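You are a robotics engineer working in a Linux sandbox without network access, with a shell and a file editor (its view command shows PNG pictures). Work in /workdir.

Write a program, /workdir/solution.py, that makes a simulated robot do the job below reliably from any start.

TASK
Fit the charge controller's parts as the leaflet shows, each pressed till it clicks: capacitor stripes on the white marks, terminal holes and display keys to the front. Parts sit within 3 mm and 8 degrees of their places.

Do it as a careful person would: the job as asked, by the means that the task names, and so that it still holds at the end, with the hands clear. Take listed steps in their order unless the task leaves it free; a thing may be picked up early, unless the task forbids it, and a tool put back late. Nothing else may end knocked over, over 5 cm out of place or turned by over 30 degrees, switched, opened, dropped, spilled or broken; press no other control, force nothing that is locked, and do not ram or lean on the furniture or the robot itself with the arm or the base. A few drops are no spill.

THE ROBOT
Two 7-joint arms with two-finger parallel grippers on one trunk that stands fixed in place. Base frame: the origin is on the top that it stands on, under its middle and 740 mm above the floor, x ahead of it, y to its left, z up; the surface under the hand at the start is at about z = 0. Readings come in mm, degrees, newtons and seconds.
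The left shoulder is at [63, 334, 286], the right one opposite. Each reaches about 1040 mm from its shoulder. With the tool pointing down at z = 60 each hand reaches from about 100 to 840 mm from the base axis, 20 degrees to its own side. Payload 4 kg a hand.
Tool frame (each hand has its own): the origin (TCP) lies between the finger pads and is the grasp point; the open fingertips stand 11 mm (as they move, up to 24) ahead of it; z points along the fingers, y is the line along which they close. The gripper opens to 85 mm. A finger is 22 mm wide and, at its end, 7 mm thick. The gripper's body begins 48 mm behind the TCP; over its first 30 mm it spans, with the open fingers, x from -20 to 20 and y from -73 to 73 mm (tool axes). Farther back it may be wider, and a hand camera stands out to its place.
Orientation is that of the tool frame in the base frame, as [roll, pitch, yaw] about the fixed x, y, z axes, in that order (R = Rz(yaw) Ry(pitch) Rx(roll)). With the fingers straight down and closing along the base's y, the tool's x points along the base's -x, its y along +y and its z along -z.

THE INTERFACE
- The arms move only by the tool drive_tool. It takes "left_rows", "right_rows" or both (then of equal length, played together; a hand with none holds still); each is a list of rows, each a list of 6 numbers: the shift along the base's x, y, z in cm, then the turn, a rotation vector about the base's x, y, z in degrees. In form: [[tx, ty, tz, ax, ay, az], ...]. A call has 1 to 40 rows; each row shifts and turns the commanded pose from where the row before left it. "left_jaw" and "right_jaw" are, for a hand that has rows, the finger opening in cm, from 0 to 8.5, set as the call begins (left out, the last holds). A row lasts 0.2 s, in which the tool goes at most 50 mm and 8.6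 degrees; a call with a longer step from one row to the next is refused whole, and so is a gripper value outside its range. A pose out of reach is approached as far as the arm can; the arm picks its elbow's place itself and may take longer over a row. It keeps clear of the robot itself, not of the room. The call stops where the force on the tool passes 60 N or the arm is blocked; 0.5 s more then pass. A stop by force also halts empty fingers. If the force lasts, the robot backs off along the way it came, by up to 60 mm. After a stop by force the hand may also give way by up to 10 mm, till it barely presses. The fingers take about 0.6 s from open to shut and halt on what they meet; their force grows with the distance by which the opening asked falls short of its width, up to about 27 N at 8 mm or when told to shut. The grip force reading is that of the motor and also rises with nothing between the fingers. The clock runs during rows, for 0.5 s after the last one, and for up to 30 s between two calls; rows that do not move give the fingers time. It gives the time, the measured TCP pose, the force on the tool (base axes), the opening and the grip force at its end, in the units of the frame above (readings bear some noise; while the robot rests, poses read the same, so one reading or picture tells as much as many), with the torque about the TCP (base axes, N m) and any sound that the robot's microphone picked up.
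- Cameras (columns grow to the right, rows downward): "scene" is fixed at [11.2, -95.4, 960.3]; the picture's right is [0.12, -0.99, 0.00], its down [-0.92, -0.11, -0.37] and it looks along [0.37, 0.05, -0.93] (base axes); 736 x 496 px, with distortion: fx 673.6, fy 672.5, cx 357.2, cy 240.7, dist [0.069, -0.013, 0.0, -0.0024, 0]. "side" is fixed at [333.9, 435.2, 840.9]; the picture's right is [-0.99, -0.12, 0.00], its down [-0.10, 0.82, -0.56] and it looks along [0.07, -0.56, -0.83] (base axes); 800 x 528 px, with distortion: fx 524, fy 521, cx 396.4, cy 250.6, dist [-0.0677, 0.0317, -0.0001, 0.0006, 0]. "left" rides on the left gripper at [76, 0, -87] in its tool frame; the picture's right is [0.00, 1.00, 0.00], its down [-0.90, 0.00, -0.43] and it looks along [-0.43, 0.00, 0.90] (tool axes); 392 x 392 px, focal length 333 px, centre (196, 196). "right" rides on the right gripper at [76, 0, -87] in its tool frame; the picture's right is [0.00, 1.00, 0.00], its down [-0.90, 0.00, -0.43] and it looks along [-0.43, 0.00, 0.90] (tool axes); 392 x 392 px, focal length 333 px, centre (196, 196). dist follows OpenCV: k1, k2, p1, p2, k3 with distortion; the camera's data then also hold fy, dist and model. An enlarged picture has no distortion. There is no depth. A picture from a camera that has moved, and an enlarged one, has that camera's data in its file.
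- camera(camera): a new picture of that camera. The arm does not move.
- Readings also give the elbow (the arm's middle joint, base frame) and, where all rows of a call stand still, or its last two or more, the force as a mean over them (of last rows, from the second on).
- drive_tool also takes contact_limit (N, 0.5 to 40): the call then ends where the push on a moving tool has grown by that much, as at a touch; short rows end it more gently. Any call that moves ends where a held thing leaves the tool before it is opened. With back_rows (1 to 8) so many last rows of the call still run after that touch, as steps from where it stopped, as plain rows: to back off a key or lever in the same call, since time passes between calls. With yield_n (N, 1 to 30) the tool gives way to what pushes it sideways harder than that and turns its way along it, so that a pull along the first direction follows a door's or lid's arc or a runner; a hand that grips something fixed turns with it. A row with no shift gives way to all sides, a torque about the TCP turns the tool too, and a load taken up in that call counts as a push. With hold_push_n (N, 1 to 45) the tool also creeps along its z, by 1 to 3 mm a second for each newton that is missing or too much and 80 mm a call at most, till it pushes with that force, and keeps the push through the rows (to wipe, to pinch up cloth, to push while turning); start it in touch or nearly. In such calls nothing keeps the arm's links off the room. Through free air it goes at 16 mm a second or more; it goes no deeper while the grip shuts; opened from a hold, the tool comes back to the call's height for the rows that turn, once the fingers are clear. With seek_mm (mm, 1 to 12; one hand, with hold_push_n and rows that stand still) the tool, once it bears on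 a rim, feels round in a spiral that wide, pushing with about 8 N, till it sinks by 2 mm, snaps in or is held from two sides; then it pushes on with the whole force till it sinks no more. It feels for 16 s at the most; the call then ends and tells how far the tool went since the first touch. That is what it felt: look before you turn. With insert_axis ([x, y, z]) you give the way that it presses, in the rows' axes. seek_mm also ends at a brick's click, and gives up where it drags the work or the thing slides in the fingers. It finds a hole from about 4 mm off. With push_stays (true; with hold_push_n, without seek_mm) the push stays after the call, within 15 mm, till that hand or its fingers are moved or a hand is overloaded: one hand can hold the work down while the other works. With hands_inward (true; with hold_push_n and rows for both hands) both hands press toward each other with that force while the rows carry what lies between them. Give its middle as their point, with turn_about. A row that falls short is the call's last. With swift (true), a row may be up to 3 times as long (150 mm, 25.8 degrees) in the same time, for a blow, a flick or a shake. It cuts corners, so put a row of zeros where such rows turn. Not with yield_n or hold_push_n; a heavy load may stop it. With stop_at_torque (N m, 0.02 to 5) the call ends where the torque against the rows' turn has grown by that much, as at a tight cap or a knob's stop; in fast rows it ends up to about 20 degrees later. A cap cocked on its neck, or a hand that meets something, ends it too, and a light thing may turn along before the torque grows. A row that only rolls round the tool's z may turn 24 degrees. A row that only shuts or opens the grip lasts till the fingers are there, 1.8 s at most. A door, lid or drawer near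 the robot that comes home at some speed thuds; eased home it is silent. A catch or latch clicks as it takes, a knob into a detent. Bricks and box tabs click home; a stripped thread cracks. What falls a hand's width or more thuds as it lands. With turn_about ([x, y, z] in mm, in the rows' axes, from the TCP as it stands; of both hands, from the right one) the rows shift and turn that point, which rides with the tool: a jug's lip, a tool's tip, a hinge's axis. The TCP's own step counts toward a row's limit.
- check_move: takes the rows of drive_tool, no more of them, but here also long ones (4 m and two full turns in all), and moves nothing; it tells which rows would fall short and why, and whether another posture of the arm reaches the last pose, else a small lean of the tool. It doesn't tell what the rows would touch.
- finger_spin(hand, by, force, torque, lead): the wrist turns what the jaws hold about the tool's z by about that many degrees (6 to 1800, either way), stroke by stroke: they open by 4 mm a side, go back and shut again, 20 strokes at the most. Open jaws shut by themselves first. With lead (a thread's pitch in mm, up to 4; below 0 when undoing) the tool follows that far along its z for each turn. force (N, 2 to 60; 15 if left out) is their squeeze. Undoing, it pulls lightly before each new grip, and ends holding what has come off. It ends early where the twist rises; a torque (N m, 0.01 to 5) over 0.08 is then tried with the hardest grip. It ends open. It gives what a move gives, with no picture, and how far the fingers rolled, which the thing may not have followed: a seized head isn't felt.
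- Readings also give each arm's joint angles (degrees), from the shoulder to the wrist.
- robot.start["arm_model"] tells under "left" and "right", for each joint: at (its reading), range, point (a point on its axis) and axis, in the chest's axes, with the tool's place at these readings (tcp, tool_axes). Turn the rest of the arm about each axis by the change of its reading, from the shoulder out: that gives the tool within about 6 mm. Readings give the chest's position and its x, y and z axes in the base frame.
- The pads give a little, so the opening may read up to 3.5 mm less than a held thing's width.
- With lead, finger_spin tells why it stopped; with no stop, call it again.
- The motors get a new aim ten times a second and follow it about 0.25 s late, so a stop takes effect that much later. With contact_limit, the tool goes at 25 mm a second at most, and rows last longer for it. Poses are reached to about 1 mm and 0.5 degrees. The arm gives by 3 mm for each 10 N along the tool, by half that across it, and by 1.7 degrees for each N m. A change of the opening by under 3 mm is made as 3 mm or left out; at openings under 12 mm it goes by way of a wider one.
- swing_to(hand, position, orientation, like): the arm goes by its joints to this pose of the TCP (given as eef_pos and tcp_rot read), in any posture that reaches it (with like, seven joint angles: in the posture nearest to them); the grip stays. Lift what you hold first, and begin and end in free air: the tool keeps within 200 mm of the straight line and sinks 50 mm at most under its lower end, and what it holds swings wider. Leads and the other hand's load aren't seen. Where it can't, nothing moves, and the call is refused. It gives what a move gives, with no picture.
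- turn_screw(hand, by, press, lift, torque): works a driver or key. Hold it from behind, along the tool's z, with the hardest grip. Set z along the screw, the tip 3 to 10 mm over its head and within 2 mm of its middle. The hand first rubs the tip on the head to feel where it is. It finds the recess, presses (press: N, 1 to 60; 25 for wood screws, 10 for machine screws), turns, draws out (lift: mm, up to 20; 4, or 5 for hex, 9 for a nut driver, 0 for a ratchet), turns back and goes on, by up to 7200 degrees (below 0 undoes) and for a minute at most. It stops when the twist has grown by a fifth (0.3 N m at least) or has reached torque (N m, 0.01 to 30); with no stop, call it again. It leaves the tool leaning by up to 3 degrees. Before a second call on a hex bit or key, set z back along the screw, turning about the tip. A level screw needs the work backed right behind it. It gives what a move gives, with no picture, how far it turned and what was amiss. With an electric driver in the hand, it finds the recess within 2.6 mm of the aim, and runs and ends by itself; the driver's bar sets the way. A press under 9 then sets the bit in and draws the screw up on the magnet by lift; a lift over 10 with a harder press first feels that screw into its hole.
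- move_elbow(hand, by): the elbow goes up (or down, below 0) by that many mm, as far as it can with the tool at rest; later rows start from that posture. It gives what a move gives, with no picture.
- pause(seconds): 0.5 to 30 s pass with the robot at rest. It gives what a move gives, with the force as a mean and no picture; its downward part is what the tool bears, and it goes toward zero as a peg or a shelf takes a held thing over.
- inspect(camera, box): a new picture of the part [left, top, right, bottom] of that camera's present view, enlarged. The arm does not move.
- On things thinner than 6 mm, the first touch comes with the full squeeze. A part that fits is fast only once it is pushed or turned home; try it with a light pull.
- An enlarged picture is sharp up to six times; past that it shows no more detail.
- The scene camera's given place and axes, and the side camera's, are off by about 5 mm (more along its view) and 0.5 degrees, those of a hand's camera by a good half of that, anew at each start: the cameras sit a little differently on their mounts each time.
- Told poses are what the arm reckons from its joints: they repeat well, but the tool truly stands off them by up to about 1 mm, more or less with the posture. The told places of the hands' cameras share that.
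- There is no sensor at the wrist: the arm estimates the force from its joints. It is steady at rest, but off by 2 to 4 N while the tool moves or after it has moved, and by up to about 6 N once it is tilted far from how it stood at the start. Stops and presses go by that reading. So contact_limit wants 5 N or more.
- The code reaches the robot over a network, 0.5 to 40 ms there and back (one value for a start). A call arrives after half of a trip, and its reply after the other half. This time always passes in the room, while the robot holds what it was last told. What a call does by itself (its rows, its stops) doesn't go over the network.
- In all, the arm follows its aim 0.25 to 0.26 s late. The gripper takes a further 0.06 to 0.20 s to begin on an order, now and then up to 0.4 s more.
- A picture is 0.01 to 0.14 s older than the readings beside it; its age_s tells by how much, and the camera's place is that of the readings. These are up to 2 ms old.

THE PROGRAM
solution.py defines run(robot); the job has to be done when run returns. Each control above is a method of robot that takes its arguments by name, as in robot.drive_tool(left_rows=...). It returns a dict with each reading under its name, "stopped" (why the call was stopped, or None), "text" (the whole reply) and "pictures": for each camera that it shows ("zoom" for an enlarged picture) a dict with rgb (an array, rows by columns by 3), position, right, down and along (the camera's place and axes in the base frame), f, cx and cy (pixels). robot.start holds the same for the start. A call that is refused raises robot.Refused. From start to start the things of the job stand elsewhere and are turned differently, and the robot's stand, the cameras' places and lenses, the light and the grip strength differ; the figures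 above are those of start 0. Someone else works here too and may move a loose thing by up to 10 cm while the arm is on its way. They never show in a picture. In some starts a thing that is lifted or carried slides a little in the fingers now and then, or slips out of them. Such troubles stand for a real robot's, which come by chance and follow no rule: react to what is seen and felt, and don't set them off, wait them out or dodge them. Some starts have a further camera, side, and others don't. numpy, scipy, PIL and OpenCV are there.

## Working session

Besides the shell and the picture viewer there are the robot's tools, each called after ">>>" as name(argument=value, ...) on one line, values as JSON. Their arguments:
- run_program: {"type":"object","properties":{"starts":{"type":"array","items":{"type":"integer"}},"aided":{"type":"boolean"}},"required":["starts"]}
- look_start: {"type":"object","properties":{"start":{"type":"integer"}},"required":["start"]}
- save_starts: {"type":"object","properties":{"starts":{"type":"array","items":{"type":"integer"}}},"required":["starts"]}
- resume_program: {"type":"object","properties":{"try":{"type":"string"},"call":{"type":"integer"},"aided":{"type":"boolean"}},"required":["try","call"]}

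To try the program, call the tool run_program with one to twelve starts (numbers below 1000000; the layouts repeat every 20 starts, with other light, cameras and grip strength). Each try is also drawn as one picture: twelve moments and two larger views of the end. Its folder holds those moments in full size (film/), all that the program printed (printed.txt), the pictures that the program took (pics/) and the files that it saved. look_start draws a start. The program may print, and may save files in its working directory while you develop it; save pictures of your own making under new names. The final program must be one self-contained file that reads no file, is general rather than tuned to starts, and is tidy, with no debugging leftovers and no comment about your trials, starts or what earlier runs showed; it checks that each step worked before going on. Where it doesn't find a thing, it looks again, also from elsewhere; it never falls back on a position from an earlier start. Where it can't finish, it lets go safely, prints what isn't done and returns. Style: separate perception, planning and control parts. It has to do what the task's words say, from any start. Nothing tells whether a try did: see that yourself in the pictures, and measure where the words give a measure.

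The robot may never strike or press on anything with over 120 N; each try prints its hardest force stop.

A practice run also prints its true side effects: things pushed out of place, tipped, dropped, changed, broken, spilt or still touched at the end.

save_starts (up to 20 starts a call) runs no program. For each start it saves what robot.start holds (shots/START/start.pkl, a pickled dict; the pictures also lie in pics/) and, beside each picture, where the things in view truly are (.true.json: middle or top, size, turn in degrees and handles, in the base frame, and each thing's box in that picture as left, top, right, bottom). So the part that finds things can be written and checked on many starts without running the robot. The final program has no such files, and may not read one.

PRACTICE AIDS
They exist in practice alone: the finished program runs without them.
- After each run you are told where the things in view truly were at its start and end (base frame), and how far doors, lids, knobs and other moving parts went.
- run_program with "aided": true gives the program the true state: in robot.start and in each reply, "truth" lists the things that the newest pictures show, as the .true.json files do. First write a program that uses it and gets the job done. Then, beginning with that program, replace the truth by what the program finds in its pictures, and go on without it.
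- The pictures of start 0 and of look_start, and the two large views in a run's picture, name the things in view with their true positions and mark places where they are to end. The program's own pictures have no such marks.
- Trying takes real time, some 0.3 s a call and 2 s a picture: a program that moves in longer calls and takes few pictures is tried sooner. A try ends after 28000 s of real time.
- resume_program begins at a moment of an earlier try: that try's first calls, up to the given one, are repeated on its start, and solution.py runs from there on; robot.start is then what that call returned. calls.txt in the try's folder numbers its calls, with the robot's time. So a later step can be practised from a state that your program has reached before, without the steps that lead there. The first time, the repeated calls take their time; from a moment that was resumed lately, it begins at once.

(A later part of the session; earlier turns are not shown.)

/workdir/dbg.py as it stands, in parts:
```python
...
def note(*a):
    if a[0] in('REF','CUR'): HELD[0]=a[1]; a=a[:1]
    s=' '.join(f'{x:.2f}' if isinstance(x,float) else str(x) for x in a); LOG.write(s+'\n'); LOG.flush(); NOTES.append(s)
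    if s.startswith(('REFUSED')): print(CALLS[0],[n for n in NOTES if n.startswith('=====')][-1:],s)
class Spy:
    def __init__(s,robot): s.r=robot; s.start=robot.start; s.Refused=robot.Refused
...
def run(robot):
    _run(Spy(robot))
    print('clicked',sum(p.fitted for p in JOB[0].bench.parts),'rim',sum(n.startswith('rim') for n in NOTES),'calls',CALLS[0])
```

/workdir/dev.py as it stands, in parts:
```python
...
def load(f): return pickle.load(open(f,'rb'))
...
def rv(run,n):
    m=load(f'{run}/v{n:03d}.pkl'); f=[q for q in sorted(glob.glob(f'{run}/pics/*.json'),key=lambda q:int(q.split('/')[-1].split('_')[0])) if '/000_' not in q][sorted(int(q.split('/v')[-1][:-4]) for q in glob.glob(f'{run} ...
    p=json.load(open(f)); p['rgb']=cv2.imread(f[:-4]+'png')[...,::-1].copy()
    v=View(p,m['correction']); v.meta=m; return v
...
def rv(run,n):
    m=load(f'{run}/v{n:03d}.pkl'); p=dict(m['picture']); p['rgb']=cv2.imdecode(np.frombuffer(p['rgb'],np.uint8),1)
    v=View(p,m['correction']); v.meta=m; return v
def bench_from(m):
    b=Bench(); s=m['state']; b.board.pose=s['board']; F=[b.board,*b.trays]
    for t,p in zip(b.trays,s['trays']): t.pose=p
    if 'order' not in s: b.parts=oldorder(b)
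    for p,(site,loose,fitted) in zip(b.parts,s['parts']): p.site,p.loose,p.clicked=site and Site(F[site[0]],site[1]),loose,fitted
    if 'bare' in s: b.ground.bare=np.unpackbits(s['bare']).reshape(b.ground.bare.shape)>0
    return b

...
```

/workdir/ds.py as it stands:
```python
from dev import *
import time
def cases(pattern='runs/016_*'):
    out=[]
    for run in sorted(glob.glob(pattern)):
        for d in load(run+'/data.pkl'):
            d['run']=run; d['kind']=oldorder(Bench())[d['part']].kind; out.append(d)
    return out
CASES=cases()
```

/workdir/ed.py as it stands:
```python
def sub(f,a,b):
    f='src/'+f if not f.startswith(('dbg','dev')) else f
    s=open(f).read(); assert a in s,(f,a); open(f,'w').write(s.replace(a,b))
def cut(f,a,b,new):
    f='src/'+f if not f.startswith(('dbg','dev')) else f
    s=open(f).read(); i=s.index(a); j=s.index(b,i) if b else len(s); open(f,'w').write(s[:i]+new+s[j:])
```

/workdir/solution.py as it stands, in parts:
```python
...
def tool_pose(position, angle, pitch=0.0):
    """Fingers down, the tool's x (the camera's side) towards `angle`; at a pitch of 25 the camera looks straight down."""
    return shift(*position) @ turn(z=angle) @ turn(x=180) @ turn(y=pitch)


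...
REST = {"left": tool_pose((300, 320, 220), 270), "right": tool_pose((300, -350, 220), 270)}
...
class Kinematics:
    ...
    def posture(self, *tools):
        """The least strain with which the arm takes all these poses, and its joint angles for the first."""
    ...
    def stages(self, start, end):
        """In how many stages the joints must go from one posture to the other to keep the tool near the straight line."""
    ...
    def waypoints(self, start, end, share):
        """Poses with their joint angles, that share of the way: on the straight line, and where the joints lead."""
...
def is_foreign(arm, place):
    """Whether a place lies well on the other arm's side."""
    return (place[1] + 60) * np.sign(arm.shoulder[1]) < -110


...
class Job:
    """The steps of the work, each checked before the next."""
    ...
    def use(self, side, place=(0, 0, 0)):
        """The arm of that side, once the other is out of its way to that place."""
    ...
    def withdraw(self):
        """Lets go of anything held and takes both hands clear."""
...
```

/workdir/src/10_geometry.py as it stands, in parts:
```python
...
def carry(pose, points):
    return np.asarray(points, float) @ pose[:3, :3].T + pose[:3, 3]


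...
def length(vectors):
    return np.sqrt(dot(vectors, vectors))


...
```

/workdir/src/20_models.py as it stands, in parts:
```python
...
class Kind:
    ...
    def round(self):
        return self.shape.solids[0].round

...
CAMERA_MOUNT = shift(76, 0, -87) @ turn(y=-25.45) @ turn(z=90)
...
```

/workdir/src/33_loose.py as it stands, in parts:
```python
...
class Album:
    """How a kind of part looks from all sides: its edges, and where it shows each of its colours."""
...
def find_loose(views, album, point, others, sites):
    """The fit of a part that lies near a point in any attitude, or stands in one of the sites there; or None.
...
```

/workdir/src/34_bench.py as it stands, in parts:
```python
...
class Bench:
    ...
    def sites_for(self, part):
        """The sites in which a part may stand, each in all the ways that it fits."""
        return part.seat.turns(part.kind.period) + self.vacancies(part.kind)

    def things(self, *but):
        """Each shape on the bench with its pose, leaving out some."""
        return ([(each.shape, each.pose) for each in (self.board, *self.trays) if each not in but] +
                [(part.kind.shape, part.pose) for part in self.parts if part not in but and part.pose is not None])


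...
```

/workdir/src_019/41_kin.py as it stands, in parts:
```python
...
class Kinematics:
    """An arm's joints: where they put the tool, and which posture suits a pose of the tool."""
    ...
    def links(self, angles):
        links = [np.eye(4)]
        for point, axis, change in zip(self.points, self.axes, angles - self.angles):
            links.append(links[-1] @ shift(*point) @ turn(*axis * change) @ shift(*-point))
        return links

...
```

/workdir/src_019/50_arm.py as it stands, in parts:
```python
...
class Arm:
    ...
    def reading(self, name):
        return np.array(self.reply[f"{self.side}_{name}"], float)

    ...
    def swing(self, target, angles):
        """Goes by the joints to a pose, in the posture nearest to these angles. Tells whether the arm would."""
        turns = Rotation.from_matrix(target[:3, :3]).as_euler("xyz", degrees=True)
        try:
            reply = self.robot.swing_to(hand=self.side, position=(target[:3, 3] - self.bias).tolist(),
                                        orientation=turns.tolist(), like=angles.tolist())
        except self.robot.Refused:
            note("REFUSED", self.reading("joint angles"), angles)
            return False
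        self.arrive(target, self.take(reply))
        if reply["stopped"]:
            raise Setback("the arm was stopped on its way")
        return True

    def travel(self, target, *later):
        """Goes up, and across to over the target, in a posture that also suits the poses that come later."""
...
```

```bash
cd /workdir && sed -n 170,200p runs/020_start76/log.txt | cut -c1-230; grep -n -v "^ *[0-9]* *[0-9.]* *s* *\(drive\|inspect\|camera\)" runs/020_start76/calls.txt | sed -n 40,60p | cut -c1-250; cat > k1.py <<'E'
from dev import *
import pickle,glob
print(glob.glob('shots/*')[:30])
E
python k1.py
```

```text
   #134 inspect right aim-cam [-0.17 -0.16 -0.26 -0.01 -0.03  0.01] bias [ 0.34  1.26 -1.54]
   #135 387.7 r [306.6, -66.3, 126.5] [179.8, 9.9, -0.1] F[-0.6, -1.1, 0.1] op 85.1/0.2 E-208.1 SWING to [306.9 -65.7 126.6] like [ 42.  27.  -0. 110.  -9.  51. -36.] got [ 42.  26.   1. 111.  -9.  51. -35.] E[202.2, -208.1, 662.9
   #136 inspect right aim-cam [-0.27 -0.23 -0.02 -0.06  0.11  0.06] bias [ 0.38  1.29 -1.61]
   #137 392.4 r [284.0, -88.4, 127.0] [-179.9, 10.1, -90.1] F[2.3, -0.1, -1.1] op 85.1/0.1 E-257.0 SWING to [284.  -88.4 126.6] like [  41.   17.   -0.  129.  -16.   29. -117.] got [  42.   16.    3.  130.  -18.   29. -114.] E[148
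   #138 inspect right aim-cam [-0.36 -0.01  0.08  0.08  0.07  0.04] bias [ 0.44  1.24 -1.63]
loose [294.37 -65.78  44.81] 162.94 91.83 0.19 0.86 0.13 0.06 0.63
   #139 399.0 r [299.3, -351.0, 222.3] [-179.7, 0.1, -89.8] F[3.3, -1.3, -1.3] op 85.1/0.0 E-334.1 SWING to [ 299.6 -351.1  221.6] like [ -3.  -3.  -0. 127.   0.  56. -87.] got [ -4.  -3.   2. 127.   0.  56. -84.] E[37.2, -334.1, 
   #140 406.4 l [246.2, 122.5, 222.7] [-174.2, 10.4, 3.5] F[0.2, -0.1, -0.3] op 85.1/0.1 E280.1 SWING to [246.6 122.  223.1] like [ 45.  11.  -0. 112.  -4.  68. -46.] got [ 44.  11.   0. 113.  -4.  68. -45.] E[119.0, 280.1, 698.9]
   #141 412.1 l [190.1, -60.9, 231.1] [-179.8, -20.0, 89.7] F[0.2, 0.6, -0.5] op 85.1/0.1 E77.0 SWING to [190.7 -60.6 231.1] like [ 101.   39.   46.   80.  -17.   89. -145.] got [ 101.   37.   45.   82.  -15.   89. -145.] E[18.2, 
   #142 camera left aim-cam [-0.38  0.03 -0.15 -0.05 -0.07 -0.01] bias [-0.68  1.26 -0.39]
sighting [ 247.98 -196.15   11.35]
sighting [284.49 -62.01  40.59]
   #143 419.0 l [245.8, 124.4, 225.7] [-173.8, 10.7, 2.9] F[-1.1, -0.2, -0.5] op 85.1/0.1 E280.1 SWING to [245.8 124.7 226.3] like [ 44.  11.   0. 112.  -4.  69. -45.] got [ 45.  10.   1. 113.  -4.  69. -44.] E[117.8, 280.1, 700.0
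   #144 426.3 l [300.8, 318.5, 220.7] [179.9, -0.2, -89.7] F[-0.6, -0.6, 0.1] op 85.1/0.1 E337.0 SWING to [300.7 318.6 220.4] like [  4.  -3.   0. 127.  -0.  56.  86.] got [  4.  -3.   2. 127.  -0.  56.  88.] E[41.0, 337.0, 706.0]
REFUSED [ -3.5  -3.2   1.9 126.8   0.   56.1 -84.4] [  36.56  -23.48  -16.83  141.34   14.69   64.46 -103.66]
   #145 427.9 r [239.2, -326.2, 227.4] [179.4, -8.1, -66.4] F[4.7, -1.0, -0.1] op 85.1/0.0 E-363.0 SWING to [ 239.3 -326.5  227.5] like [ 17. -13.  -0. 134.  10.  59. -89.] got [ 16. -14.   1. 134.  10.  59. -87.] E[-33.9, -363.0,
REFUSED [ 16.4 -13.7   1.1 134.4   9.8  59.  -86.8] [  36.56  -23.48  -16.83  141.34   14.69   64.46 -103.66]
   #146 429.5 r [209.4, -313.7, 229.7] [179.5, -13.4, -55.3] F[3.9, -0.9, -0.6] op 85.1/0.0 E-416.0 SWING to [ 209.5 -313.9  230.1] like [ 36. -18.  -0. 138.  15.  62. -99.] got [ 35. -20.   1. 138.  15.  63. -97.] E[-52.1, -416.0
REFUSED [ 35.3 -19.5   0.7 138.3  15.4  62.6 -97.3] [  36.56  -23.48  -16.83  141.34   14.69   64.46 -103.66]
   #147 431.0 r [194.2, -308.4, 231.0] [179.7, -16.5, -49.9] F[3.3, -1.2, 1.5] op 85.1/0.0 E-388.0 SWING to [ 194.3 -307.7  231.2] like [ 20. -23. -18. 140.  11.  62. -93.] got [ 18. -23. -17. 140.  11.  62. -89.] E[-97.9, -388.0,
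REFUSED [ 18.4 -23.3 -17.  139.6  11.1  61.8 -89.3] [  36.56  -23.48  -16.83  141.34   14.69   64.46 -103.66]
REFUSED [ 18.4 -23.3 -17.  139.6  11.1  61.8 -89.3] [ 28.85 -23.03 -17.5  140.54  12.72  63.25 -98.35]
REFUSED [ 18.4 -23.3 -17.  139.6  11.1  61.8 -89.3] [ 27.48 -23.39 -16.92 140.47  12.89  63.13 -96.48]
   #148 432.4 r [187.4, -306.2, 290.5] [179.8, -16.5, -49.9] F[3.4, 0.5, 0.2] op 85.1/0.1 E-401.0   
REFUSED [ 19.  -28.4 -15.  129.9   9.6  75.8 -84.5] [  36.56  -23.48  -16.83  141.34   14.69   64.46 -103.66]
REFUSED [ 19.  -28.4 -15.  129.9   9.6  75.8 -84.5] [ 33.74 -25.41 -14.38 135.71  12.81  71.18 -98.79]
REFUSED [ 19.  -28.4 -15.  129.9   9.6  75.8 -84.5] [ 27.78 -25.94 -15.92 135.62  12.14  70.13 -94.08]
   #149 433.7 r [180.8, -304.4, 350.7] [179.8, -16.5, -49.9] F[3.4, 0.0, 0.7] op 85.1/0.1 E-407.0   
REFUSED [ 19.7 -30.2 -13.7 119.6   9.5  87.8 -81.9] [  36.56  -23.48  -16.83  141.34   14.69   64.46 -103.66]
   #150 435.0 r [180.1, -303.4, 291.7] [179.5, -18.6, -48.1] F[2.5, -1.2, 0.2] op 85.1/0.1 E-398.0 SWING to [ 180.  -303.4  291.5] like [ 15. -30. -22. 131.   8.  76. -84.] got [ 17. -30. -19. 130.   9.  76. -85.] E[-140.1, -398.0
REFUSED [ 17.3 -29.9 -19.4 130.2   9.2  76.4 -84.7] [  36.56  -23.48  -16.83  141.34   14.69   64.46 -103.66]
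83:83 232.1 s swing_to
85:85 235.4 s swing_to
87:87 239.5 s swing_to
89:89 243.1 s swing_to
91:91 250.8 s swing_to
93:93 254.9 s swing_to
95:95 258.5 s swing_to
97:97 262.7 s swing_to
99:99 268.7 s swing_to
100:100 272.7 s swing_to
101:101 275.2 s swing_to
103:103 279.2 s swing_to
104:104 283.2 s swing_to
105:105 292.6 s swing_to
107:107 295.3 s swing_to
108:108 298.2 s swing_to
110:110 302.1 s swing_to
112:112 306.8 s swing_to
114:114 313.0 s swing_to
115:115 319.5 s swing_to
116:116 324.7 s swing_to
['shots/3', 'shots/8', 'shots/5', 'shots/17', 'shots/9', 'shots/2', 'shots/11', 'shots/13', 'shots/6', 'shots/14', 'shots/19', 'shots/7', 'shots/0', 'shots/10', 'shots/18', 'shots/15', 'shots/12', 'shots/16', 'shots/4', 'shots/1']
```

```bash
cd /workdir && cp -r src src_020 && python - <<'E'
from ed import *
sub('50_arm.py','''        except self.robot.Refused:
            note("REFUSED", self.reading("joint angles"), angles)''','''        except self.robot.Refused as why:
            note("REFUSED", self.reading("joint angles"), angles, str(why)[:300])''')
sub('dbg.py','''    if s.startswith(('REFUSED')): print(CALLS[0],[n for n in NOTES if n.startswith('=====')][-1:],s)
''','')
sub('dbg.py',"""'calls',CALLS[0])""","""'calls',CALLS[0],'refused',sum(n.startswith('REFUSED') for n in NOTES))""")
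E
cat > t_ref.py <<'E'

def run(robot):
    spy=Spy(robot); job=Job(spy); rng=np.random.default_rng(int(abs(robot.start['right_eef_pos'][0]*1000+robot.start['left_eef_pos'][1]*77)))
    out=[]
    for side in ('right','left'):
        arm=job.use(side); n=0
        sgn=1 if side=='left' else -1
        while n<70:
            pos=(rng.uniform(120,260),rng.uniform(-400,400),rng.uniform(125,260))
            if is_foreign(arm.kinematics,pos): continue
            t=tool_pose(pos,rng.uniform(0,360),rng.uniform(-30,60))
            s,goal=arm.kinematics.posture(t)
            if goal is None or s>30: continue
            n+=1; res=None
            for k in range(6):
                now=arm.reading('joint angles'); st=arm.kinematics.stages(now,goal)
                if st==1:
                    res=arm.swing(t,goal); break
                if not any(arm.swing(*p) for p in arm.kinematics.waypoints(now,goal,1/max(st,2))): break
            out.append((side,t,goal,res,NOTES[-1] if NOTES and not res else '',arm.reading('joint angles')))
            if not res:
                with suppress(Setback): arm.travel(REST[side])
    pickle.dump(out,open('ref.pkl','wb')); print(len(out),sum(o[3] is False for o in out),sum(o[3] is None for o in out))
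    job.withdraw()
E
cat src/*.py dbg.py t_ref.py > solution.py
```

```text
(no output)
```

>>> run_program(starts=[2,3,4,5], aided=true)

```text
start 2: the program ran to its end; ended at 1092 s after 203 calls; force stops 0; side effects: none; picture: runs/021_start2/film.png
truly, at the start (base frame, mm): red fuse middle [348.0, -311.0, 15.0], turned -73.0 degrees; yellow fuse middle [337.0, 192.0, 15.0], turned -109.0 degrees; buzzer middle [334.0, -263.0, 15.0], turned -73.0 degrees; display module middle [415.0, -343.0, 14.0], turned -73.0 degrees; green terminal block middle [321.0, 145.0, 15.0], turned 71.0 degrees; grey terminal block middle [389.0, 174.0, 15.0], turned -109.0 degrees; blue terminal block middle [353.0, 239.0, 15.0], turned -109.0 degrees; menu knob middle [363.0, -359.0, 20.0], turned -73.0 degrees; relay middle [405.0, 222.0, 21.0], turned -109.0 degrees; relay middle [373.0, 127.0, 21.0], turned 71.0 degrees; ring choke middle [386.0, -247.0, 24.0], turned -73.0 degrees; heat sink middle [453.0, -279.0, 25.0], turned -73.0 degrees; heat sink middle [468.0, -327.0, 25.0], turned -73.0 degrees; capacitor middle [457.0, 204.0, 25.0], turned -109.0 degrees; capacitor middle [441.0, 157.0, 25.0], turned 71.0 degrees; capacitor middle [439.0, -231.0, 25.0], turned -73.0 degrees
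truly, at the end (base frame, mm): red fuse middle [348.0, -311.0, 15.0], turned -73.0 degrees; yellow fuse middle [337.0, 192.0, 15.0], turned -109.0 degrees; buzzer middle [334.0, -263.0, 15.0], turned -73.0 degrees; display module middle [415.0, -343.0, 14.0], turned -73.0 degrees; green terminal block middle [321.0, 145.0, 15.0], turned 71.0 degrees; grey terminal block middle [389.0, 174.0, 15.0], turned -109.0 degrees; blue terminal block middle [353.0, 239.0, 15.0], turned -109.0 degrees; menu knob middle [363.0, -359.0, 20.0], turned -73.0 degrees; relay middle [405.0, 222.0, 21.0], turned -109.0 degrees; relay middle [373.0, 127.0, 21.0], turned 71.0 degrees; ring choke middle [386.0, -247.0, 24.0], turned -73.0 degrees; heat sink middle [453.0, -279.0, 25.0], turned -73.0 degrees; heat sink middle [468.0, -327.0, 25.0], turned -73.0 degrees; capacitor middle [457.0, 204.0, 25.0], turned -109.0 degrees; capacitor middle [441.0, 157.0, 25.0], turned 71.0 degrees; capacitor middle [439.0, -231.0, 25.0], turned -73.0 degrees
140 9 0

start 3: the program ran to its end; ended at 1131 s after 208 calls; force stops 0; side effects: none; picture: runs/021_start3/film.png
truly, at the start (base frame, mm): red fuse middle [373.0, -288.0, 15.0], turned -88.0 degrees; yellow fuse middle [289.0, 224.0, 15.0], turned -99.0 degrees; buzzer middle [371.0, -239.0, 15.0], turned -88.0 degrees; display module middle [430.0, -336.0, 14.0], turned -88.0 degrees; green terminal block middle [282.0, 174.0, 15.0], turned 81.0 degrees; grey terminal block middle [343.0, 216.0, 15.0], turned -99.0 degrees; blue terminal block middle [297.0, 273.0, 15.0], turned -99.0 degrees; menu knob middle [375.0, -338.0, 20.0], turned -88.0 degrees; relay middle [351.0, 265.0, 21.0], turned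 -99.0 degrees; relay middle [336.0, 166.0, 21.0], turned 81.0 degrees; ring choke middle [426.0, -237.0, 24.0], turned -88.0 degrees; heat sink middle [483.0, -284.0, 25.0], turned -88.0 degrees; heat sink middle [485.0, -334.0, 25.0], turned -88.0 degrees; capacitor middle [405.0, 257.0, 25.0], turned -99.0 degrees; capacitor middle [398.0, 207.0, 25.0], turned 81.0 degrees; capacitor middle [481.0, -234.0, 25.0], turned -88.0 degrees
truly, at the end (base frame, mm): red fuse middle [373.0, -288.0, 15.0], turned -88.0 degrees; yellow fuse middle [289.0, 224.0, 15.0], turned -99.0 degrees; buzzer middle [371.0, -239.0, 15.0], turned -88.0 degrees; display module middle [430.0, -336.0, 14.0], turned -88.0 degrees; green terminal block middle [282.0, 174.0, 15.0], turned 81.0 degrees; grey terminal block middle [343.0, 216.0, 15.0], turned -99.0 degrees; blue terminal block middle [297.0, 273.0, 15.0], turned -99.0 degrees; menu knob middle [375.0, -338.0, 20.0], turned -88.0 degrees; relay middle [351.0, 265.0, 21.0], turned -99.0 degrees; relay middle [336.0, 166.0, 21.0], turned 81.0 degrees; ring choke middle [426.0, -237.0, 24.0], turned -88.0 degrees; heat sink middle [483.0, -284.0, 25.0], turned -88.0 degrees; heat sink middle [485.0, -334.0, 25.0], turned -88.0 degrees; capacitor middle [405.0, 257.0, 25.0], turned -99.0 degrees; capacitor middle [398.0, 207.0, 25.0], turned 81.0 degrees; capacitor middle [481.0, -234.0, 25.0], turned -88.0 degrees
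140 3 0

start 4: the program ran to its end; ended at 1113 s after 205 calls; force stops 0; side effects: none; picture: runs/021_start4/film.png
truly, at the start (base frame, mm): red fuse middle [278.0, -289.0, 15.0], turned -121.0 degrees; yellow fuse middle [336.0, 197.0, 15.0], turned -75.0 degrees; buzzer middle [303.0, -246.0, 15.0], turned -121.0 degrees; display module middle [299.0, -360.0, 14.0], turned -121.0 degrees; green terminal block middle [349.0, 149.0, 15.0], turned 105.0 degrees; grey terminal block middle [389.0, 211.0, 15.0], turned -75.0 degrees; blue terminal block middle [323.0, 245.0, 15.0], turned -75.0 degrees; menu knob middle [252.0, -332.0, 20.0], turned -121.0 degrees; relay middle [377.0, 259.0, 21.0], turned -75.0 degrees; relay middle [402.0, 163.0, 21.0], turned 105.0 degrees; ring choke middle [351.0, -274.0, 24.0], turned -121.0 degrees; heat sink middle [372.0, -345.0, 25.0], turned -121.0 degrees; heat sink middle [347.0, -388.0, 25.0], turned -121.0 degrees; capacitor middle [430.0, 273.0, 25.0], turned -75.0 degrees; capacitor middle [442.0, 225.0, 25.0], turned 105.0 degrees; capacitor middle [398.0, -302.0, 25.0], turned -121.0 degrees
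truly, at the end (base frame, mm): red fuse middle [278.0, -289.0, 15.0], turned -121.0 degrees; yellow fuse middle [336.0, 197.0, 15.0], turned -75.0 degrees; buzzer middle [303.0, -246.0, 15.0], turned -121.0 degrees; display module middle [299.0, -360.0, 14.0], turned -121.0 degrees; green terminal block middle [349.0, 149.0, 15.0], turned 105.0 degrees; grey terminal block middle [389.0, 211.0, 15.0], turned -75.0 degrees; blue terminal block middle [323.0, 245.0, 15.0], turned -75.0 degrees; menu knob middle [252.0, -332.0, 20.0], turned -121.0 degrees; relay middle [377.0, 259.0, 21.0], turned -75.0 degrees; relay middle [402.0, 163.0, 21.0], turned 105.0 degrees; ring choke middle [351.0, -274.0, 24.0], turned -121.0 degrees; heat sink middle [372.0, -345.0, 25.0], turned -121.0 degrees; heat sink middle [347.0, -388.0, 25.0], turned -121.0 degrees; capacitor middle [430.0, 273.0, 25.0], turned -75.0 degrees; capacitor middle [442.0, 225.0, 25.0], turned 105.0 degrees; capacitor middle [398.0, -302.0, 25.0], turned -121.0 degrees
140 8 1

start 5: the program ran to its end; ended at 1183 s after 219 calls; force stops 0; side effects: none; picture: runs/021_start5/film.png
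truly, at the start (base frame, mm): red fuse middle [241.0, -295.0, 15.0], turned -89.0 degrees; yellow fuse middle [261.0, 199.0, 15.0], turned -91.0 degrees; buzzer middle [240.0, -245.0, 15.0], turned -89.0 degrees; display module middle [296.0, -344.0, 14.0], turned -89.0 degrees; green terminal block middle [260.0, 149.0, 15.0], turned 89.0 degrees; grey terminal block middle [316.0, 198.0, 15.0], turned -91.0 degrees; blue terminal block middle [262.0, 249.0, 15.0], turned -91.0 degrees; menu knob middle [241.0, -345.0, 20.0], turned -89.0 degrees; relay middle [317.0, 248.0, 21.0], turned -91.0 degrees; relay middle [315.0, 148.0, 21.0], turned 89.0 degrees; ring choke middle [295.0, -244.0, 24.0], turned -89.0 degrees; heat sink middle [351.0, -293.0, 25.0], turned -89.0 degrees; heat sink middle [351.0, -343.0, 25.0], turned -89.0 degrees; capacitor middle [372.0, 247.0, 25.0], turned -91.0 degrees; capacitor middle [371.0, 197.0, 25.0], turned 89.0 degrees; capacitor middle [350.0, -243.0, 25.0], turned -89.0 degrees
truly, at the end (base frame, mm): red fuse middle [241.0, -295.0, 15.0], turned -89.0 degrees; yellow fuse middle [261.0, 199.0, 15.0], turned -91.0 degrees; buzzer middle [240.0, -245.0, 15.0], turned -89.0 degrees; display module middle [296.0, -344.0, 14.0], turned -89.0 degrees; green terminal block middle [260.0, 149.0, 15.0], turned 89.0 degrees; grey terminal block middle [316.0, 198.0, 15.0], turned -91.0 degrees; blue terminal block middle [262.0, 249.0, 15.0], turned -91.0 degrees; menu knob middle [241.0, -345.0, 20.0], turned -89.0 degrees; relay middle [317.0, 248.0, 21.0], turned -91.0 degrees; relay middle [315.0, 148.0, 21.0], turned 89.0 degrees; ring choke middle [295.0, -244.0, 24.0], turned -89.0 degrees; heat sink middle [351.0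, -293.0, 25.0], turned -89.0 degrees; heat sink middle [351.0, -343.0, 25.0], turned -89.0 degrees; capacitor middle [372.0, 247.0, 25.0], turned -91.0 degrees; capacitor middle [371.0, 197.0, 25.0], turned 89.0 degrees; capacitor middle [350.0, -243.0, 25.0], turned -89.0 degrees
140 11 0
```

```bash
cd /workdir && cat > k1.py <<'E'
from dev import *
rows=[]
for r in sorted(glob.glob('runs/021_*')):
    st=load(f'shots/{r.split("start")[-1]}/start.pkl')
    K={s:Kinematics(st['arm_model'][s],np.array(st['chest position'])) for s in REST}
    for side,t,goal,res,why,got in load(r+'/ref.pkl'):
        k=K[side]; L=k.links(goal); el=carry(L[3],k.points[3]); wr=carry(t,(0,0,-k.hand)); cam=carry(t,CAMERA_MOUNT[:3,3])
        rows.append((side,res,t[:3,3],el,wr,cam,goal,why))
        if not res: print(side[0],res,np.round(t[:3,3]),'wr',np.round(wr),'cam',np.round(cam),np.round(goal),why.split(']')[-1][:90])
pickle.dump(rows,open('refrows.pkl','wb'))
print(k.shoulder,k.upper,k.fore,k.hand,k.ranges)
E
python k1.py
```

```text
r False [ 176. -330.  232.] wr [ 164. -322.  541.] cam [ 109. -286.  315.] [  7. -26.  -0. 139.   2.  65. 139.]  it found no way there; nothing moved
r False [255.  22. 146.] wr [233. 138. 432.] cam [262. -14. 256.] [  70.   37.    0.   90.   12.   73. -155.]  it found no way there; nothing moved
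r False [ 205. -362.  209.] wr [ 183. -362.  518.] cam [ 123. -361.  291.] [ -44.  -22.  -19.  141.  -11.   56. -150.]  it found no way there; nothing moved
r False [ 181. -258.  254.] wr [  68. -273.  541.] cam [  79. -272.  307.] [ 27. -39. -15. 141.   2.  59. 147.]  it found no way there; nothing moved
r False [ 150. -369.  259.] wr [ 138. -308.  562.] cam [ 161. -425.  359.] [  19.  -32.   -0.  137.   12.   77. -102.]  it found no way there; nothing moved
l False [127. 238. 255.] wr [ 72. 202. 557.] cam [174. 268. 356.] [ 32. -28. -28. 134.  -1.  71. -90.]  it found no way there; nothing moved
l False [156. 295. 172.] wr [297. 255. 444.] cam [131. 302. 285.] [  79.   26.   78.  135.  -17.   69. -150.]  it found no way there; nothing moved
l False [162. 304. 247.] wr [174. 404. 539.] cam [174. 403. 304.] [-31. -21.   0. 137. -15.  76. -46.]  it found no way there; nothing moved
l False [158. 251. 230.] wr [119. 283. 535.] cam [ 90. 308. 303.] [  -1.  -34.  -16.  142.  -14.   63. -148.]  it found no way there; nothing moved
r False [ 164. -359.  176.] wr [ 270. -129.  353.] cam [ 175. -334.  288.] [  81.   39.   51.  134.    4.   65. -142.]  it found no way there; nothing moved
l False [172. 299. 195.] wr [172. 134. 457.] cam [172. 316. 309.] [ -58.  -13. -109.  137.    9.   64. -145.]  it found no way there; nothing moved
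l False [151. 375. 234.] wr [124. 396. 541.] cam [204. 335. 328.] [-43. -29.   0. 140.  -7.  68.  83.]  it found no way there; nothing moved
r False [ 230. -373.  257.] wr [ 108. -333.  539.] cam [ 130. -340.  305.] [  3. -37.  -0. 142.  11.  52. 155.]  it found no way there; nothing moved
r False [ 169. -356.  226.] wr [ 219. -446.  518.] cam [ 148. -319.  334.] [ 22. -13.  46. 134.  -3.  70. 142.]  it found no way there; nothing moved
r False [ 153. -248.  218.] wr [ 187. -334.  513.] cam [ 190. -339.  278.] [  1. -19.  -0. 142. -18.  65. -60.]  it found no way there; nothing moved
r False [ 192. -380.  257.] wr [ 226. -128.  432.] cam [ 195. -352.  369.] [  90.   18.   48.  134.   22.   79. -150.]  it found no way there; nothing moved
r False [ 146. -324.  239.] wr [ 149. -311.  548.] cam [ 130. -395.  329.] [  15.  -29.   -0.  139.    2.   71. -118.]  it found no way there; nothing moved
l False [154. 367. 242.] wr [156. 417. 547.] cam [158. 456. 315.] [-40. -23.   0. 136.  -7.  73. -44.]  it found no way there; nothing moved
l False [207. 322. 243.] wr [129. 334. 542.] cam [112. 337. 308.] [ -19.  -34.   -7.  141.  -11.   59. -153.]  it found no way there; nothing moved
l None [201. -85. 152.] wr [248.  97. 398.] cam [199. -92. 267.] [  9.  33. -58. 130.  14.   4.  35.]  it found no way there; nothing moved
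l False [154. 243. 235.] wr [197. 221. 541.] cam [100. 272. 333.] [ -45.  -32.  -50.  133.  -20.   78. -146.]  it found no way there; nothing moved
r False [ 132. -283.  240.] wr [ 129. -296.  550.] cam [ 152. -213.  331.] [  9. -32.  -8. 139.  -7.  72.  60.]  it found no way there; nothing moved
r False [ 200. -358.  172.] wr [ 273. -379.  472.] cam [ 150. -343.  275.] [  66.   23.   98.  137.  -20.   62. -149.]  it found no way there; nothing moved
r False [ 134. -371.  231.] wr [ 110. -452.  528.] cam [ 148. -323.  335.] [-67. -21.  -0. 139. -11.  74. 144.]  it found no way there; nothing moved
r False [ 197. -389.  248.] wr [ 242. -149.  439.] cam [ 201. -368.  361.] [  88.   17.   52.  134.   23.   76. -148.]  it found no way there; nothing moved
r False [ 136. -295.  233.] wr [ 201. -348.  531.] cam [  97. -264.  337.] [ -5. -18.  -0. 138.  -9.  74. 150.]  it found no way there; nothing moved
l False [198. 356. 221.] wr [206. 175. 472.] cam [198. 366. 336.] [  48.    1.   -0.  137.   23.   72. -153.]  it found no way there; nothing moved
l False [203. 382. 229.] wr [188. 218. 491.] cam [205. 400. 344.] [  43.   -8.    0.  140.   27.   71. -141.]  it found no way there; nothing moved
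l False [141. 339. 229.] wr [167. 351. 537.] cam [216. 375. 309.] [ -8. -25.   0. 139.  -2.  71. -17.]  it found no way there; nothing moved
l False [162. 288. 146.] wr [250. 224. 435.] cam [129. 312. 254.] [  94.   25.   82.  141.  -18.   56. -139.]  it found no way there; nothing moved
l False [147. 303. 209.] wr [350. 317. 442.] cam [147. 303. 324.] [  60.   39.   83.  129.  -18.   87. -141.]  it found no way there; nothing moved
l False [139. 362. 233.] wr [208. 318. 532.] cam [ 97. 389. 337.] [ -29.  -19.  -24.  137.    2.   73. -141.]  it found no way there; nothing moved
[ 59.94 335.48 286.  ] 420.79172905246173 314.39475700384224 309.5005947408876 [[-175.  175.]
 [-126.  126.]
 [-175.  175.]
 [   2.  145.]
 [-175.  175.]
 [-117.  117.]
 [-175.  175.]]
```

```bash
cd /workdir && cat > k2.py <<'E'
from dev import *
rows=load('refrows.pkl'); F=[]
for side,res,p,el,wr,cam,goal,why in rows:
    sh=np.array([60,335*(1 if side=='left' else -1),286.])
    ax=[length(p+(wr-p)*s-sh) for s in np.linspace(0,1,11)]
    F.append((bool(res),length(p-sh),length(cam-sh),min(ax),length((p-sh)[:2]),length((cam-sh)[:2]),goal[3]))
F=np.array(F)
for j,n in enumerate(['tcp','cam','axis','tcp xy','cam xy'],1):
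    bad=np.sort(F[F[:,0]==0,j]); print(n,np.round(bad)); print('   ok below third-worst',(F[F[:,0]==1,j]<bad[-3]).sum(),'of',(F[:,0]==1).sum())
E
python k2.py; sed -n '/^def overview/,/^def squeezed/p' src/40_plan.py >/dev/null; grep -h REFUSED runs/017_start57/log.txt runs/017_start54/log.txt runs/019*/log.txt runs/020_start73/log.txt| sed 's/.*\] \[/[/' | awk '{$1=$1};1' | cut -c1-70 | sort | uniq -c | sort -rn | head -8
```

```text
tcp [ 99.  99.  99.  99. 100. 100. 101. 108. 113. 113. 120. 122. 126. 128. 141. 141. 142. 144. 147. 149. 152. 153. 154. 154. 154. 161. 166. 177. 180. 182. 430. 462.]
   ok below third-worst 81 of 528
cam [ 44.  57.  68.  69.  73.  75.  78.  80.  83.  88.  91.  95. 100. 102. 102. 102. 115. 116. 130. 134. 149. 150. 150. 154. 158. 159. 160. 163. 163. 169. 380. 449.]
   ok below third-worst 74 of 528
axis [ 87.  87.  89.  89.  92.  92.  93.  97. 102. 106. 114. 118. 119. 120. 121. 122. 125. 132. 137. 137. 137. 140. 141. 142. 146. 146. 147. 147. 154. 166. 323. 430.]
   ok below third-worst 70 of 528
tcp xy [ 81.  82.  84.  86.  87.  89.  92.  96.  99. 100. 104. 106. 106. 111. 112. 116. 118. 118. 127. 129. 131. 139. 140. 142. 143. 147. 147. 148. 150. 174. 407. 443.]
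   ok below third-worst 107 of 528
cam xy [ 40.  52.  66.  66.  68.  69.  70.  73.  74.  78.  80.  89.  90.  90.  92.  93. 113. 115. 130. 132. 133. 135. 137. 141. 144. 145. 153. 156. 158. 162. 379. 449.]
   ok below third-worst 69 of 528
     12 [ 110.23 65.79 33.03 86. 9.18 93.52 -143.25]
      6 [ 78.69 69.79 0. 59.42 67.55 85.25 -130.21]
      6 [ 110.92 65.63 33.07 86.62 9.56 92.81 -143.13]
      5 [ 68.79 61.3 -17.05 88.77 -83.23 -80.45 33.81]
      3 [ 110.38 63.25 34. 84.29 7.62 91.79 -141.36]
      2 [ 78.65 64.95 1.05 62.36 63.88 83.62 -116.36]
      2 [ 78.62 62.52 1.58 63.83 62.04 82.81 -109.43]
      1 [93.82 55.64 16.82 67.65 17.06 81. -8.49]
```

```bash
cd /workdir && grep -n "TROUBLE\|^plan\|INJECT\|^laid\|^loose" runs/020_start75/log.txt | sed -n 1,60p | cut -c1-140; n=$(grep -n "no way there" runs/020_start75/log.txt | head -1 | cut -d: -f1); sed -n "$((n-16)),$((n+3))p" runs/020_start75/log.txt | cut -c1-250
```

```text
36:plan board right 20.00 20.03 19.00 31.00 [294.28 -64.86  39.55]
72:plan board left 5.00 4.96 5.00 17.00 [294.96 -93.18  39.45]
85:INJECT yellow fuse [226.19  83.85 124.97]
89:TROUBLE it slipped out of the fingers
115:loose [204.22  82.51   6.16] 179.09 -55.09 0.93 0.96 0.63 0.45 0.02
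118:plan None right 45.00 30.00 1.20 17.02 [188.17 -36.89  12.7 ]
135:laid -0.34
166:loose [186.64 -41.51   9.78] 89.86 83.37 0.92 1.00 0.81 0.51 0.03
167:plan None left 0.00 0.08 5.00 17.00 [148.68 -47.09   9.5 ]
182:laid -1.14
211:loose [154.01 -43.54   9.57] 90.35 87.76 0.90 1.00 0.82 0.44 0.03
212:plan board left 60.00 30.36 5.00 17.15 [293.72 -93.78  39.99]
394:plan board right 25.00 25.11 13.97 25.88 [ 293.84 -117.95   30.26]
422:plan board right 10.00 10.00 40.00 56.00 [ 336.73 -121.74   37.45]
455:plan board left 0.00 0.12 13.01 25.00 [293.95  21.43  39.18]
466:INJECT green terminal block [227.77 105.85  46.54]
471:TROUBLE it slipped out of the fingers
495:loose [227.65 105.44  19.42] 0.96 120.95 0.82 1.07 0.81 0.72 0.16
496:plan board left 0.00 0.02 13.01 25.00 [293.8   20.75  39.97]
526:plan board left 5.00 4.99 13.01 25.00 [293.74  -6.14  40.16]
540:INJECT grey terminal block [277.38  58.91 124.87]
544:TROUBLE it slipped out of the fingers
570:loose [271.43  87.42   9.97] 90.51 72.57 0.81 0.97 0.70 0.86 0.13
571:plan None left 5.00 4.54 13.01 18.05 [ 150.09 -119.08   10.01]
586:laid -0.09
612:loose [ 155.   -113.87    9.76] 90.27 113.95 0.90 1.00 0.70 0.79 0.10
615:plan None left 0.00 0.22 13.01 25.14 [ 150.11 -119.36   10.01]
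631:laid 0.24
657:loose [ 154.86 -113.37    9.79] 90.30 102.88 0.88 1.00 0.69 0.78 0.10
660:plan board left 60.00 30.29 13.01 25.10 [293.75  -6.01  39.98]
671:TROUBLE no way there
672:plan board left 60.00 30.29 13.01 25.10 [293.75  -6.01  39.98]
683:TROUBLE no way there
684:plan board left 60.00 30.29 13.01 25.10 [293.75  -6.01  39.98]
695:TROUBLE no way there
696:plan board left 60.00 30.29 13.01 25.10 [293.75  -6.01  39.98]
707:TROUBLE no way there
708:plan board left 60.00 30.29 13.01 25.10 [293.75  -6.01  39.98]
719:TROUBLE no way there
720:plan board left 60.00 30.29 13.01 25.10 [293.75  -6.01  39.98]
731:TROUBLE no way there
732:plan board left 60.00 30.29 13.01 25.10 [293.75  -6.01  39.98]
743:TROUBLE no way there
744:plan board left 60.00 30.29 13.01 25.10 [293.75  -6.01  39.98]
755:TROUBLE no way there
756:plan board left 60.00 30.29 13.01 25.10 [293.75  -6.01  39.98]
767:TROUBLE no way there
768:plan board left 60.00 30.29 13.01 25.10 [293.75  -6.01  39.98]
779:TROUBLE no way there
780:plan board left 60.00 30.29 13.01 25.10 [293.75  -6.01  39.98]
791:TROUBLE no way there
792:plan board left 60.00 30.29 13.01 25.10 [293.75  -6.01  39.98]
803:TROUBLE no way there
804:plan board left 60.00 30.29 13.01 25.10 [293.75  -6.01  39.98]
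815:TROUBLE no way there
816:plan board left 60.00 30.29 13.01 25.10 [293.75  -6.01  39.98]
827:TROUBLE no way there
828:plan board left 60.00 30.29 13.01 25.10 [293.75  -6.01  39.98]
839:TROUBLE no way there
840:plan board left 60.00 30.29 13.01 25.10 [293.75  -6.01  39.98]
   #457 998.9 r [183.4, -86.5, 126.5] [179.8, 9.9, 44.9] F[0.9, 1.5, -1.0] op 84.8/0.0 E-215.0 SWING to [182.7 -86.6 126.6] like [ 61.  20.   0. 124.  -4.  46. -13.] got [ 59.  19.  -1. 124.  -3.  46. -13.] E[134.9, -215.0, 683.9]  
   #458 inspect right aim-cam [-0.24  0.28  0.18  0.04  0.12  0.01] bias [ 0.24  0.83 -1.58]
loose [ 154.86 -113.37    9.79] 90.30 102.88 0.88 1.00 0.69 0.78 0.10
   #459 1005.1 r [241.8, -215.5, 174.3] [177.2, 4.0, -22.7] F[-0.5, 1.3, -0.5] op 84.8/0.0 E-325.1 SWING to [ 241.6 -215.5  175. ] like [ 32.   3.   0. 132.  -2.  49. -53.] got [ 33.   2.   3. 133.  -2.  49. -51.] E[78.0, -325.1, 705.9]  
   #460 1007.5 r [299.3, -351.2, 221.1] [-179.8, 0.0, -90.2] F[1.1, 3.0, 0.1] op 84.8/0.0 E-334.1 SWING to [ 299.8 -350.9  221.5] like [ -3.  -3.  -0. 127.   0.  56. -87.] got [ -3.  -3.   2. 127.   0.  56. -85.] E[38.1, -334.1, 706.1]  
plan board left 60.00 30.29 13.01 25.10 [293.75  -6.01  39.98]
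   #461 1010.1 l [249.1, 137.9, 178.2] [173.5, -28.3, -114.2] F[0.2, 1.1, 0.0] op 85.1/0.0 E315.2 SWING to [248.8 138.2 178.1] like [ 15.  13.  -0. 129. -33.  55. 124.] got [ 12.  13.  -3. 128. -32.  55. 124.] E[155.0, 315.2, 696.0]  
   #462 1012.0 l [222.8, 47.1, 156.6] [174.7, -42.4, -120.6] F[1.3, -0.2, 0.0] op 85.1/0.1 E268.1 SWING to [222.7  47.4 156.8] like [ 23.  25.  -0. 129. -53.  55. 143.] got [ 22.  25.   0. 129. -53.  55. 144.] E[227.0, 268.1, 667.0]  
   #463 1013.1 l [209.1, 1.8, 145.5] [171.8, -48.1, -119.8] F[0.7, -0.5, 0.9] op 85.1/0.0 E239.1 SWING to [209.1   1.9 146. ] like [ 28.  32.   0. 126. -61.  56. 147.] got [ 25.  32.  -2. 127. -60.  56. 147.] E[263.9, 239.1, 642.9]  
   #464 1014.1 l [201.8, -21.0, 140.2] [169.4, -51.2, -118.0] F[0.6, 0.8, 0.5] op 85.1/0.0 E219.8 SWING to [202.1 -20.9 140.6] like [ 30.  36.  -0. 125. -65.  58. 149.] got [ 28.  36.  -1. 125. -64.  58. 149.] E[278.8, 219.8, 628.0]  
   #465 1014.9 l [198.5, -32.1, 140.9] [166.6, -53.1, -115.8] F[0.2, 0.8, 0.5] op 85.1/0.1 E214.8 SWING to [198.8 -32.2 140.6] like [ 31.  37.  -0. 124. -67.  60. 149.] got [ 28.  38.  -2. 124. -65.  59. 149.] E[288.8, 214.8, 619.8]  
   #466 1015.7 l [197.8, -37.5, 140.2] [165.1, -54.1, -114.0] F[1.0, 0.5, -0.2] op 85.1/0.1 E213.0 SWING to [197.5 -37.7 140.6] like [ 31.  39.  -0. 124. -68.  61. 150.] got [ 28.  39.  -3. 124. -66.  59. 149.] E[295.1, 213.0, 614.9]  
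   #467 1016.5 l [197.1, -40.6, 140.4] [164.6, -54.7, -113.1] F[1.4, 0.5, -0.3] op 85.1/0.1 E208.0 SWING to [197.  -40.5 140.6] like [ 31.  39.  -0. 124. -69.  61. 150.] got [ 29.  39.  -2. 124. -68.  60. 150.] E[295.1, 208.0, 613.0]  
   #468 1017.2 l [196.5, -42.3, 140.2] [163.4, -54.9, -112.1] F[0.3, 0.0, -0.4] op 85.1/0.1 E207.0 SWING to [196.4 -41.9 140.6] like [ 31.  39.  -0. 123. -69.  61. 149.] got [ 29.  39.  -2. 124. -68.  60. 149.] E[296.9, 207.0, 611.0]  
   #469 1018.0 l [195.9, -42.9, 139.6] [163.1, -55.3, -111.8] F[0.8, -0.2, -0.3] op 85.1/0.0 E206.1 SWING to [196.  -42.8 140.6] like [ 31.  40.  -0. 123. -69.  62. 149.] got [ 28.  40.  -2. 124. -68.  61. 150.] E[299.0, 206.1, 608.9]  
   #470 1018.7 l [196.0, -43.0, 139.8] [163.1, -55.4, -111.8] F[0.2, -0.6, 0.0] op 85.1/0.0 E207.2 SWING to [195.9 -43.2 140.6] like [ 31.  40.   0. 123. -69.  62. 150.] got [ 28.  40.  -2. 124. -68.  61. 150.] E[299.0, 207.2, 609.1]  
TROUBLE no way there
plan board left 60.00 30.29 13.01 25.10 [293.75  -6.01  39.98]
   #471 1020.4 l [195.9, -43.0, 139.8] [163.1, -55.4, -111.8] F[0.4, -0.5, -0.3] op 85.1/0.0 E207.2 SWING to [195.7 -43.3 140.6] like [ 31.  40.   0. 123. -69.  62. 150.] got [ 28.  40.  -2. 124. -68.  61. 150.] E[299.0, 207.2, 609.1]  
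   #472 1021.1 l [195.9, -43.0, 139.8] [163.1, -55.4, -111.8] F[0.4, -0.5, -0.1] op 85.1/0.1 E207.2 SWING to [195.7 -43.3 140.6] like [ 31.  40.   0. 123. -69.  62. 150.] got [ 28.  40.  -2. 124. -68.  61. 150.] E[299.0, 207.2, 609.1]  
```

```bash
cd /workdir && for s in 74 73 69; do echo "--- $s"; grep  "TROUBLE\|^plan\|INJECT\|^laid\|^loose\|=====" runs/020_start$s/log.txt | uniq | tail -12 | cut -c1-140; tail -3 runs/020_start$s/printed.txt | cut -c1-200; ls runs/020_start$s/v*.pkl | sort -V | tail -1; done; cat x4.py
```

```text
--- 74
===== red fuse
plan board right 30.00 30.00 5.00 17.00 [295.54 -66.25  39.19]
INJECT red fuse [288.34 -91.09 124.24]
TROUBLE it slipped out of the fingers
loose [236.23 -75.36   1.39] 93.67 154.64 0.83 1.00 0.94 0.73 0.02
loose [303.23 -68.64  26.3 ] 139.43 -89.30 0.64 0.53 0.18 0.42 0.43
Stopped: there is no way to take it up.
Not fitted: red fuse, yellow fuse, buzzer, display module, green terminal block, grey terminal block, blue terminal block, menu knob, relay, relay, ring choke, heat sink, heat sink, capacitor, capacit
clicked 0 rim 0 calls 74
runs/020_start74/v072.pkl
--- 73
===== yellow fuse
plan board left 5.00 5.00 5.00 17.00 [295.76 -93.5   39.27]
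===== buzzer
plan board right 5.00 4.99 13.98 26.00 [ 295.1  -117.6    30.13]
===== display module
plan board right 10.00 10.03 40.00 56.00 [ 338.07 -122.74   37.51]
INJECT display module [ 262.79 -361.06   40.81]
TROUBLE it slipped out of the fingers
loose [ 248.63 -349.87   15.61] 0.64 -129.17 0.87 0.89 0.88 0.73 0.33
plan board right 10.00 10.00 40.00 56.00 [ 337.44 -122.18   38.04]
TROUBLE it slipped out of the fingers
loose [ 355.67 -119.86   39.49] 26.85 -89.96 0.83 1.00 0.93 0.79 0.07
Stopped: there is no way to take it up.
Not fitted: display module, green terminal block, grey terminal block, blue terminal block, menu knob, relay, relay, ring choke, heat sink, heat sink, capacitor, capacitor, capacitor.
clicked 3 rim 8 calls 186
runs/020_start73/v184.pkl
--- 69
loose [345.9  -32.48  46.41] 21.68 -73.10 0.17 0.80 0.44 0.20 0.51
TROUBLE no way there
loose [ 344.25 -201.74    5.42] 94.85 -75.22 0.53 1.00 0.79 0.47 0.04
loose [297.15 -88.89  49.38] 93.38 -77.29 0.31 0.88 0.22 0.16 0.41
loose [342.81 -32.3   60.89] 164.64 90.51 0.16 0.98 0.34 0.11 0.58
TROUBLE no way there
loose [ 344.14 -201.72    4.55] 94.61 -75.34 0.45 0.91 0.79 0.46 0.04
loose [297.68 -95.72  51.45] 2.97 -88.76 0.38 0.92 0.10 0.16 0.46
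loose [347.69 -28.56  48.1 ] 29.96 -91.58 0.20 0.92 0.29 0.18 0.47
loose [345.16 -31.85  45.37] 31.74 89.19 0.19 0.86 0.51 0.22 0.49
TROUBLE no way there
loose [ 344.28 -201.51    5.37] 93.89 -75.32 0.57 0.99 0.79 0.46 0.04
Stopped: there is no way to take it up.
Not fitted: ring choke, heat sink, heat sink, capacitor, capacitor, capacitor.
clicked 10 rim 32 calls 2173
runs/020_start69/v2171.pkl
from dev import *
import time
from multiprocessing import Pool
from ds import CASES
POSES=load('poses016.pkl')
def world(i):
    d=CASES[i]; v=rv(d['run'],d['close'][0]); b=bench_from(v.meta); s=load(f"shots/{int(d['run'][-2:])%20}/start.pkl")
    K={k:Kinematics(s['arm_model'][k],np.array(s['chest position'])) for k in REST}
    part=b.parts[d['part']]; part.site,part.loose=None,POSES[i]
    b.parts=[next(p for p in b.parts if p.kind is k and tuple(p.seat.place[:3,3])==pl) for k,pl in LEAFLET]
    for p in b.parts:
        if p is part: return b,K,part
        p.site=p.seat
def pitch(t): return np.degrees(np.arctan2(t[2,0],-t[2,2]))
def chain(b,K,part):
    out=f"{part.kind.name[:6]} t{lean(part.pose):.0f} z{part.kind.middle(part.pose)[2]:.0f}:"; t=time.time()
    for step in range(7):
        P=Planner(b,part,K); plan,st=P.next_move(); fx=st and st.fixture
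        if plan is None: out+=' NONE'; break
        s=max(P.strain(plan.side,part.pose@plan.grasp.tool),P.strain(plan.side,plan.goal@inverse(plan.grasp.held)))
        out+=f" {pitch(part.pose@plan.grasp.tool):.0f}>{pitch(plan.goal@inverse(plan.grasp.held)):.0f}"+('B' if fx is b.board else 'S' if fx else 'T')+('!' if s>12 else '')
        if fx is b.board: break
        if fx: part.site=st
        else: part.site,part.loose=None,shift(*part.kind.middle(plan.goal)[:2])@toppled(part.kind,plan.goal)
    else: out+=' LOOP'
    return out+f' {time.time()-t:.0f}s'
def one(i):
    if POSES[i] is None: return None
    return f'{i} '+chain(*world(i))
if __name__=='__main__':
    cv2.setNumThreads(1)
    ids=list(map(int,sys.argv[1:])) or range(96)
    with Pool(2) as P:
      for k,r in enumerate(filter(None,P.imap(one,ids,1))): print(f"{r:46}",end="\n" if k%3==2 else "",flush=True)
```

```bash
cd /workdir && cat y6.py; cat > z1.py <<'E'
from x4 import *
def case(run,n,name,pose=None):
    v=rv(f'runs/{run}',n); b=bench_from(v.meta); s=load(f"shots/{int(run.split('start')[1])%20}/start.pkl")
    K={k:Kinematics(s['arm_model'][k],np.array(s['chest position'])) for k in REST}
    part=next(p for p in b.parts if p.kind.name.startswith(name) and p.pose is None)
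    return v,b,K,part
def refit(run,ns,name,point):
    v,b,K,part=case(run,ns[-1],name); vs=[rv(f'runs/{run}',n) for n in ns]
    f=find_loose(vs,Album(part.kind),np.array(point,float),b.things(),b.sites_for(part)); return b,K,part,f
E
for s in 74:72 73:184 69:2171; do grep "inspect" runs/020_start${s%:*}/log.txt | tail -8 | cut -c1-30 | tr '\n' ' '; echo; done; python y6.py 020_start74:66 020_start74:72 020_start73:178 020_start73:180 020_start73:182 020_start73:184 020_start69:2165 020_start69:2171
```

```text
from dev import *
ims=[]
for a in sys.argv[1:]:
    r,n=a.split(':'); v=rv('runs/'+r,int(n)); print(a,v.rgb.mean(axis=(0,1)),v.meta['picture'].get('age_s'),v.rgb.shape)
    ims.append(cv2.resize(np.clip(v.rgb*1.2,0,255),(400,400),interpolation=cv2.INTER_CUBIC))
save('pics/a.png',grid(ims,4))
   #57 inspect right aim-cam [    #59 inspect right aim-cam [    #61 inspect right aim-cam [    #63 inspect right aim-cam [    #65 inspect right aim-cam [    #68 inspect right aim-cam [    #70 inspect right aim-cam [    #72 inspect right aim-cam [ 
   #144 inspect right aim-cam     #148 inspect right aim-cam     #151 inspect right aim-cam     #159 inspect right aim-cam     #177 inspect right aim-cam     #180 inspect right aim-cam     #182 inspect right aim-cam     #184 inspect right aim-cam  
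   #2131 inspect left aim-cam     #2134 inspect left aim-cam     #2136 inspect left aim-cam     #2138 inspect left aim-cam     #2165 inspect right aim-cam    #2167 inspect right aim-cam    #2169 inspect right aim-cam    #2171 inspect right aim-cam Traceback (most recent call last):
  File "/workdir/y6.py", line 4, in <module>
    r,n=a.split(':'); v=rv('runs/'+r,int(n)); print(a,v.rgb.mean(axis=(0,1)),v.meta['picture'].get('age_s'),v.rgb.shape)
                        ~~^^^^^^^^^^^^^^^^^^
  File "/workdir/dev.py", line 42, in rv
    m=load(f'{run}/v{n:03d}.pkl'); p=dict(m['picture']); p['rgb']=cv2.imdecode(np.frombuffer(p['rgb'],np.uint8),1)
  File "/workdir/dev.py", line 4, in load
    def load(f): return pickle.load(open(f,'rb'))
                                    ~~~~^^^^^^^^
FileNotFoundError: [Errno 2] No such file or directory: 'runs/020_start74/v066.pkl'
```

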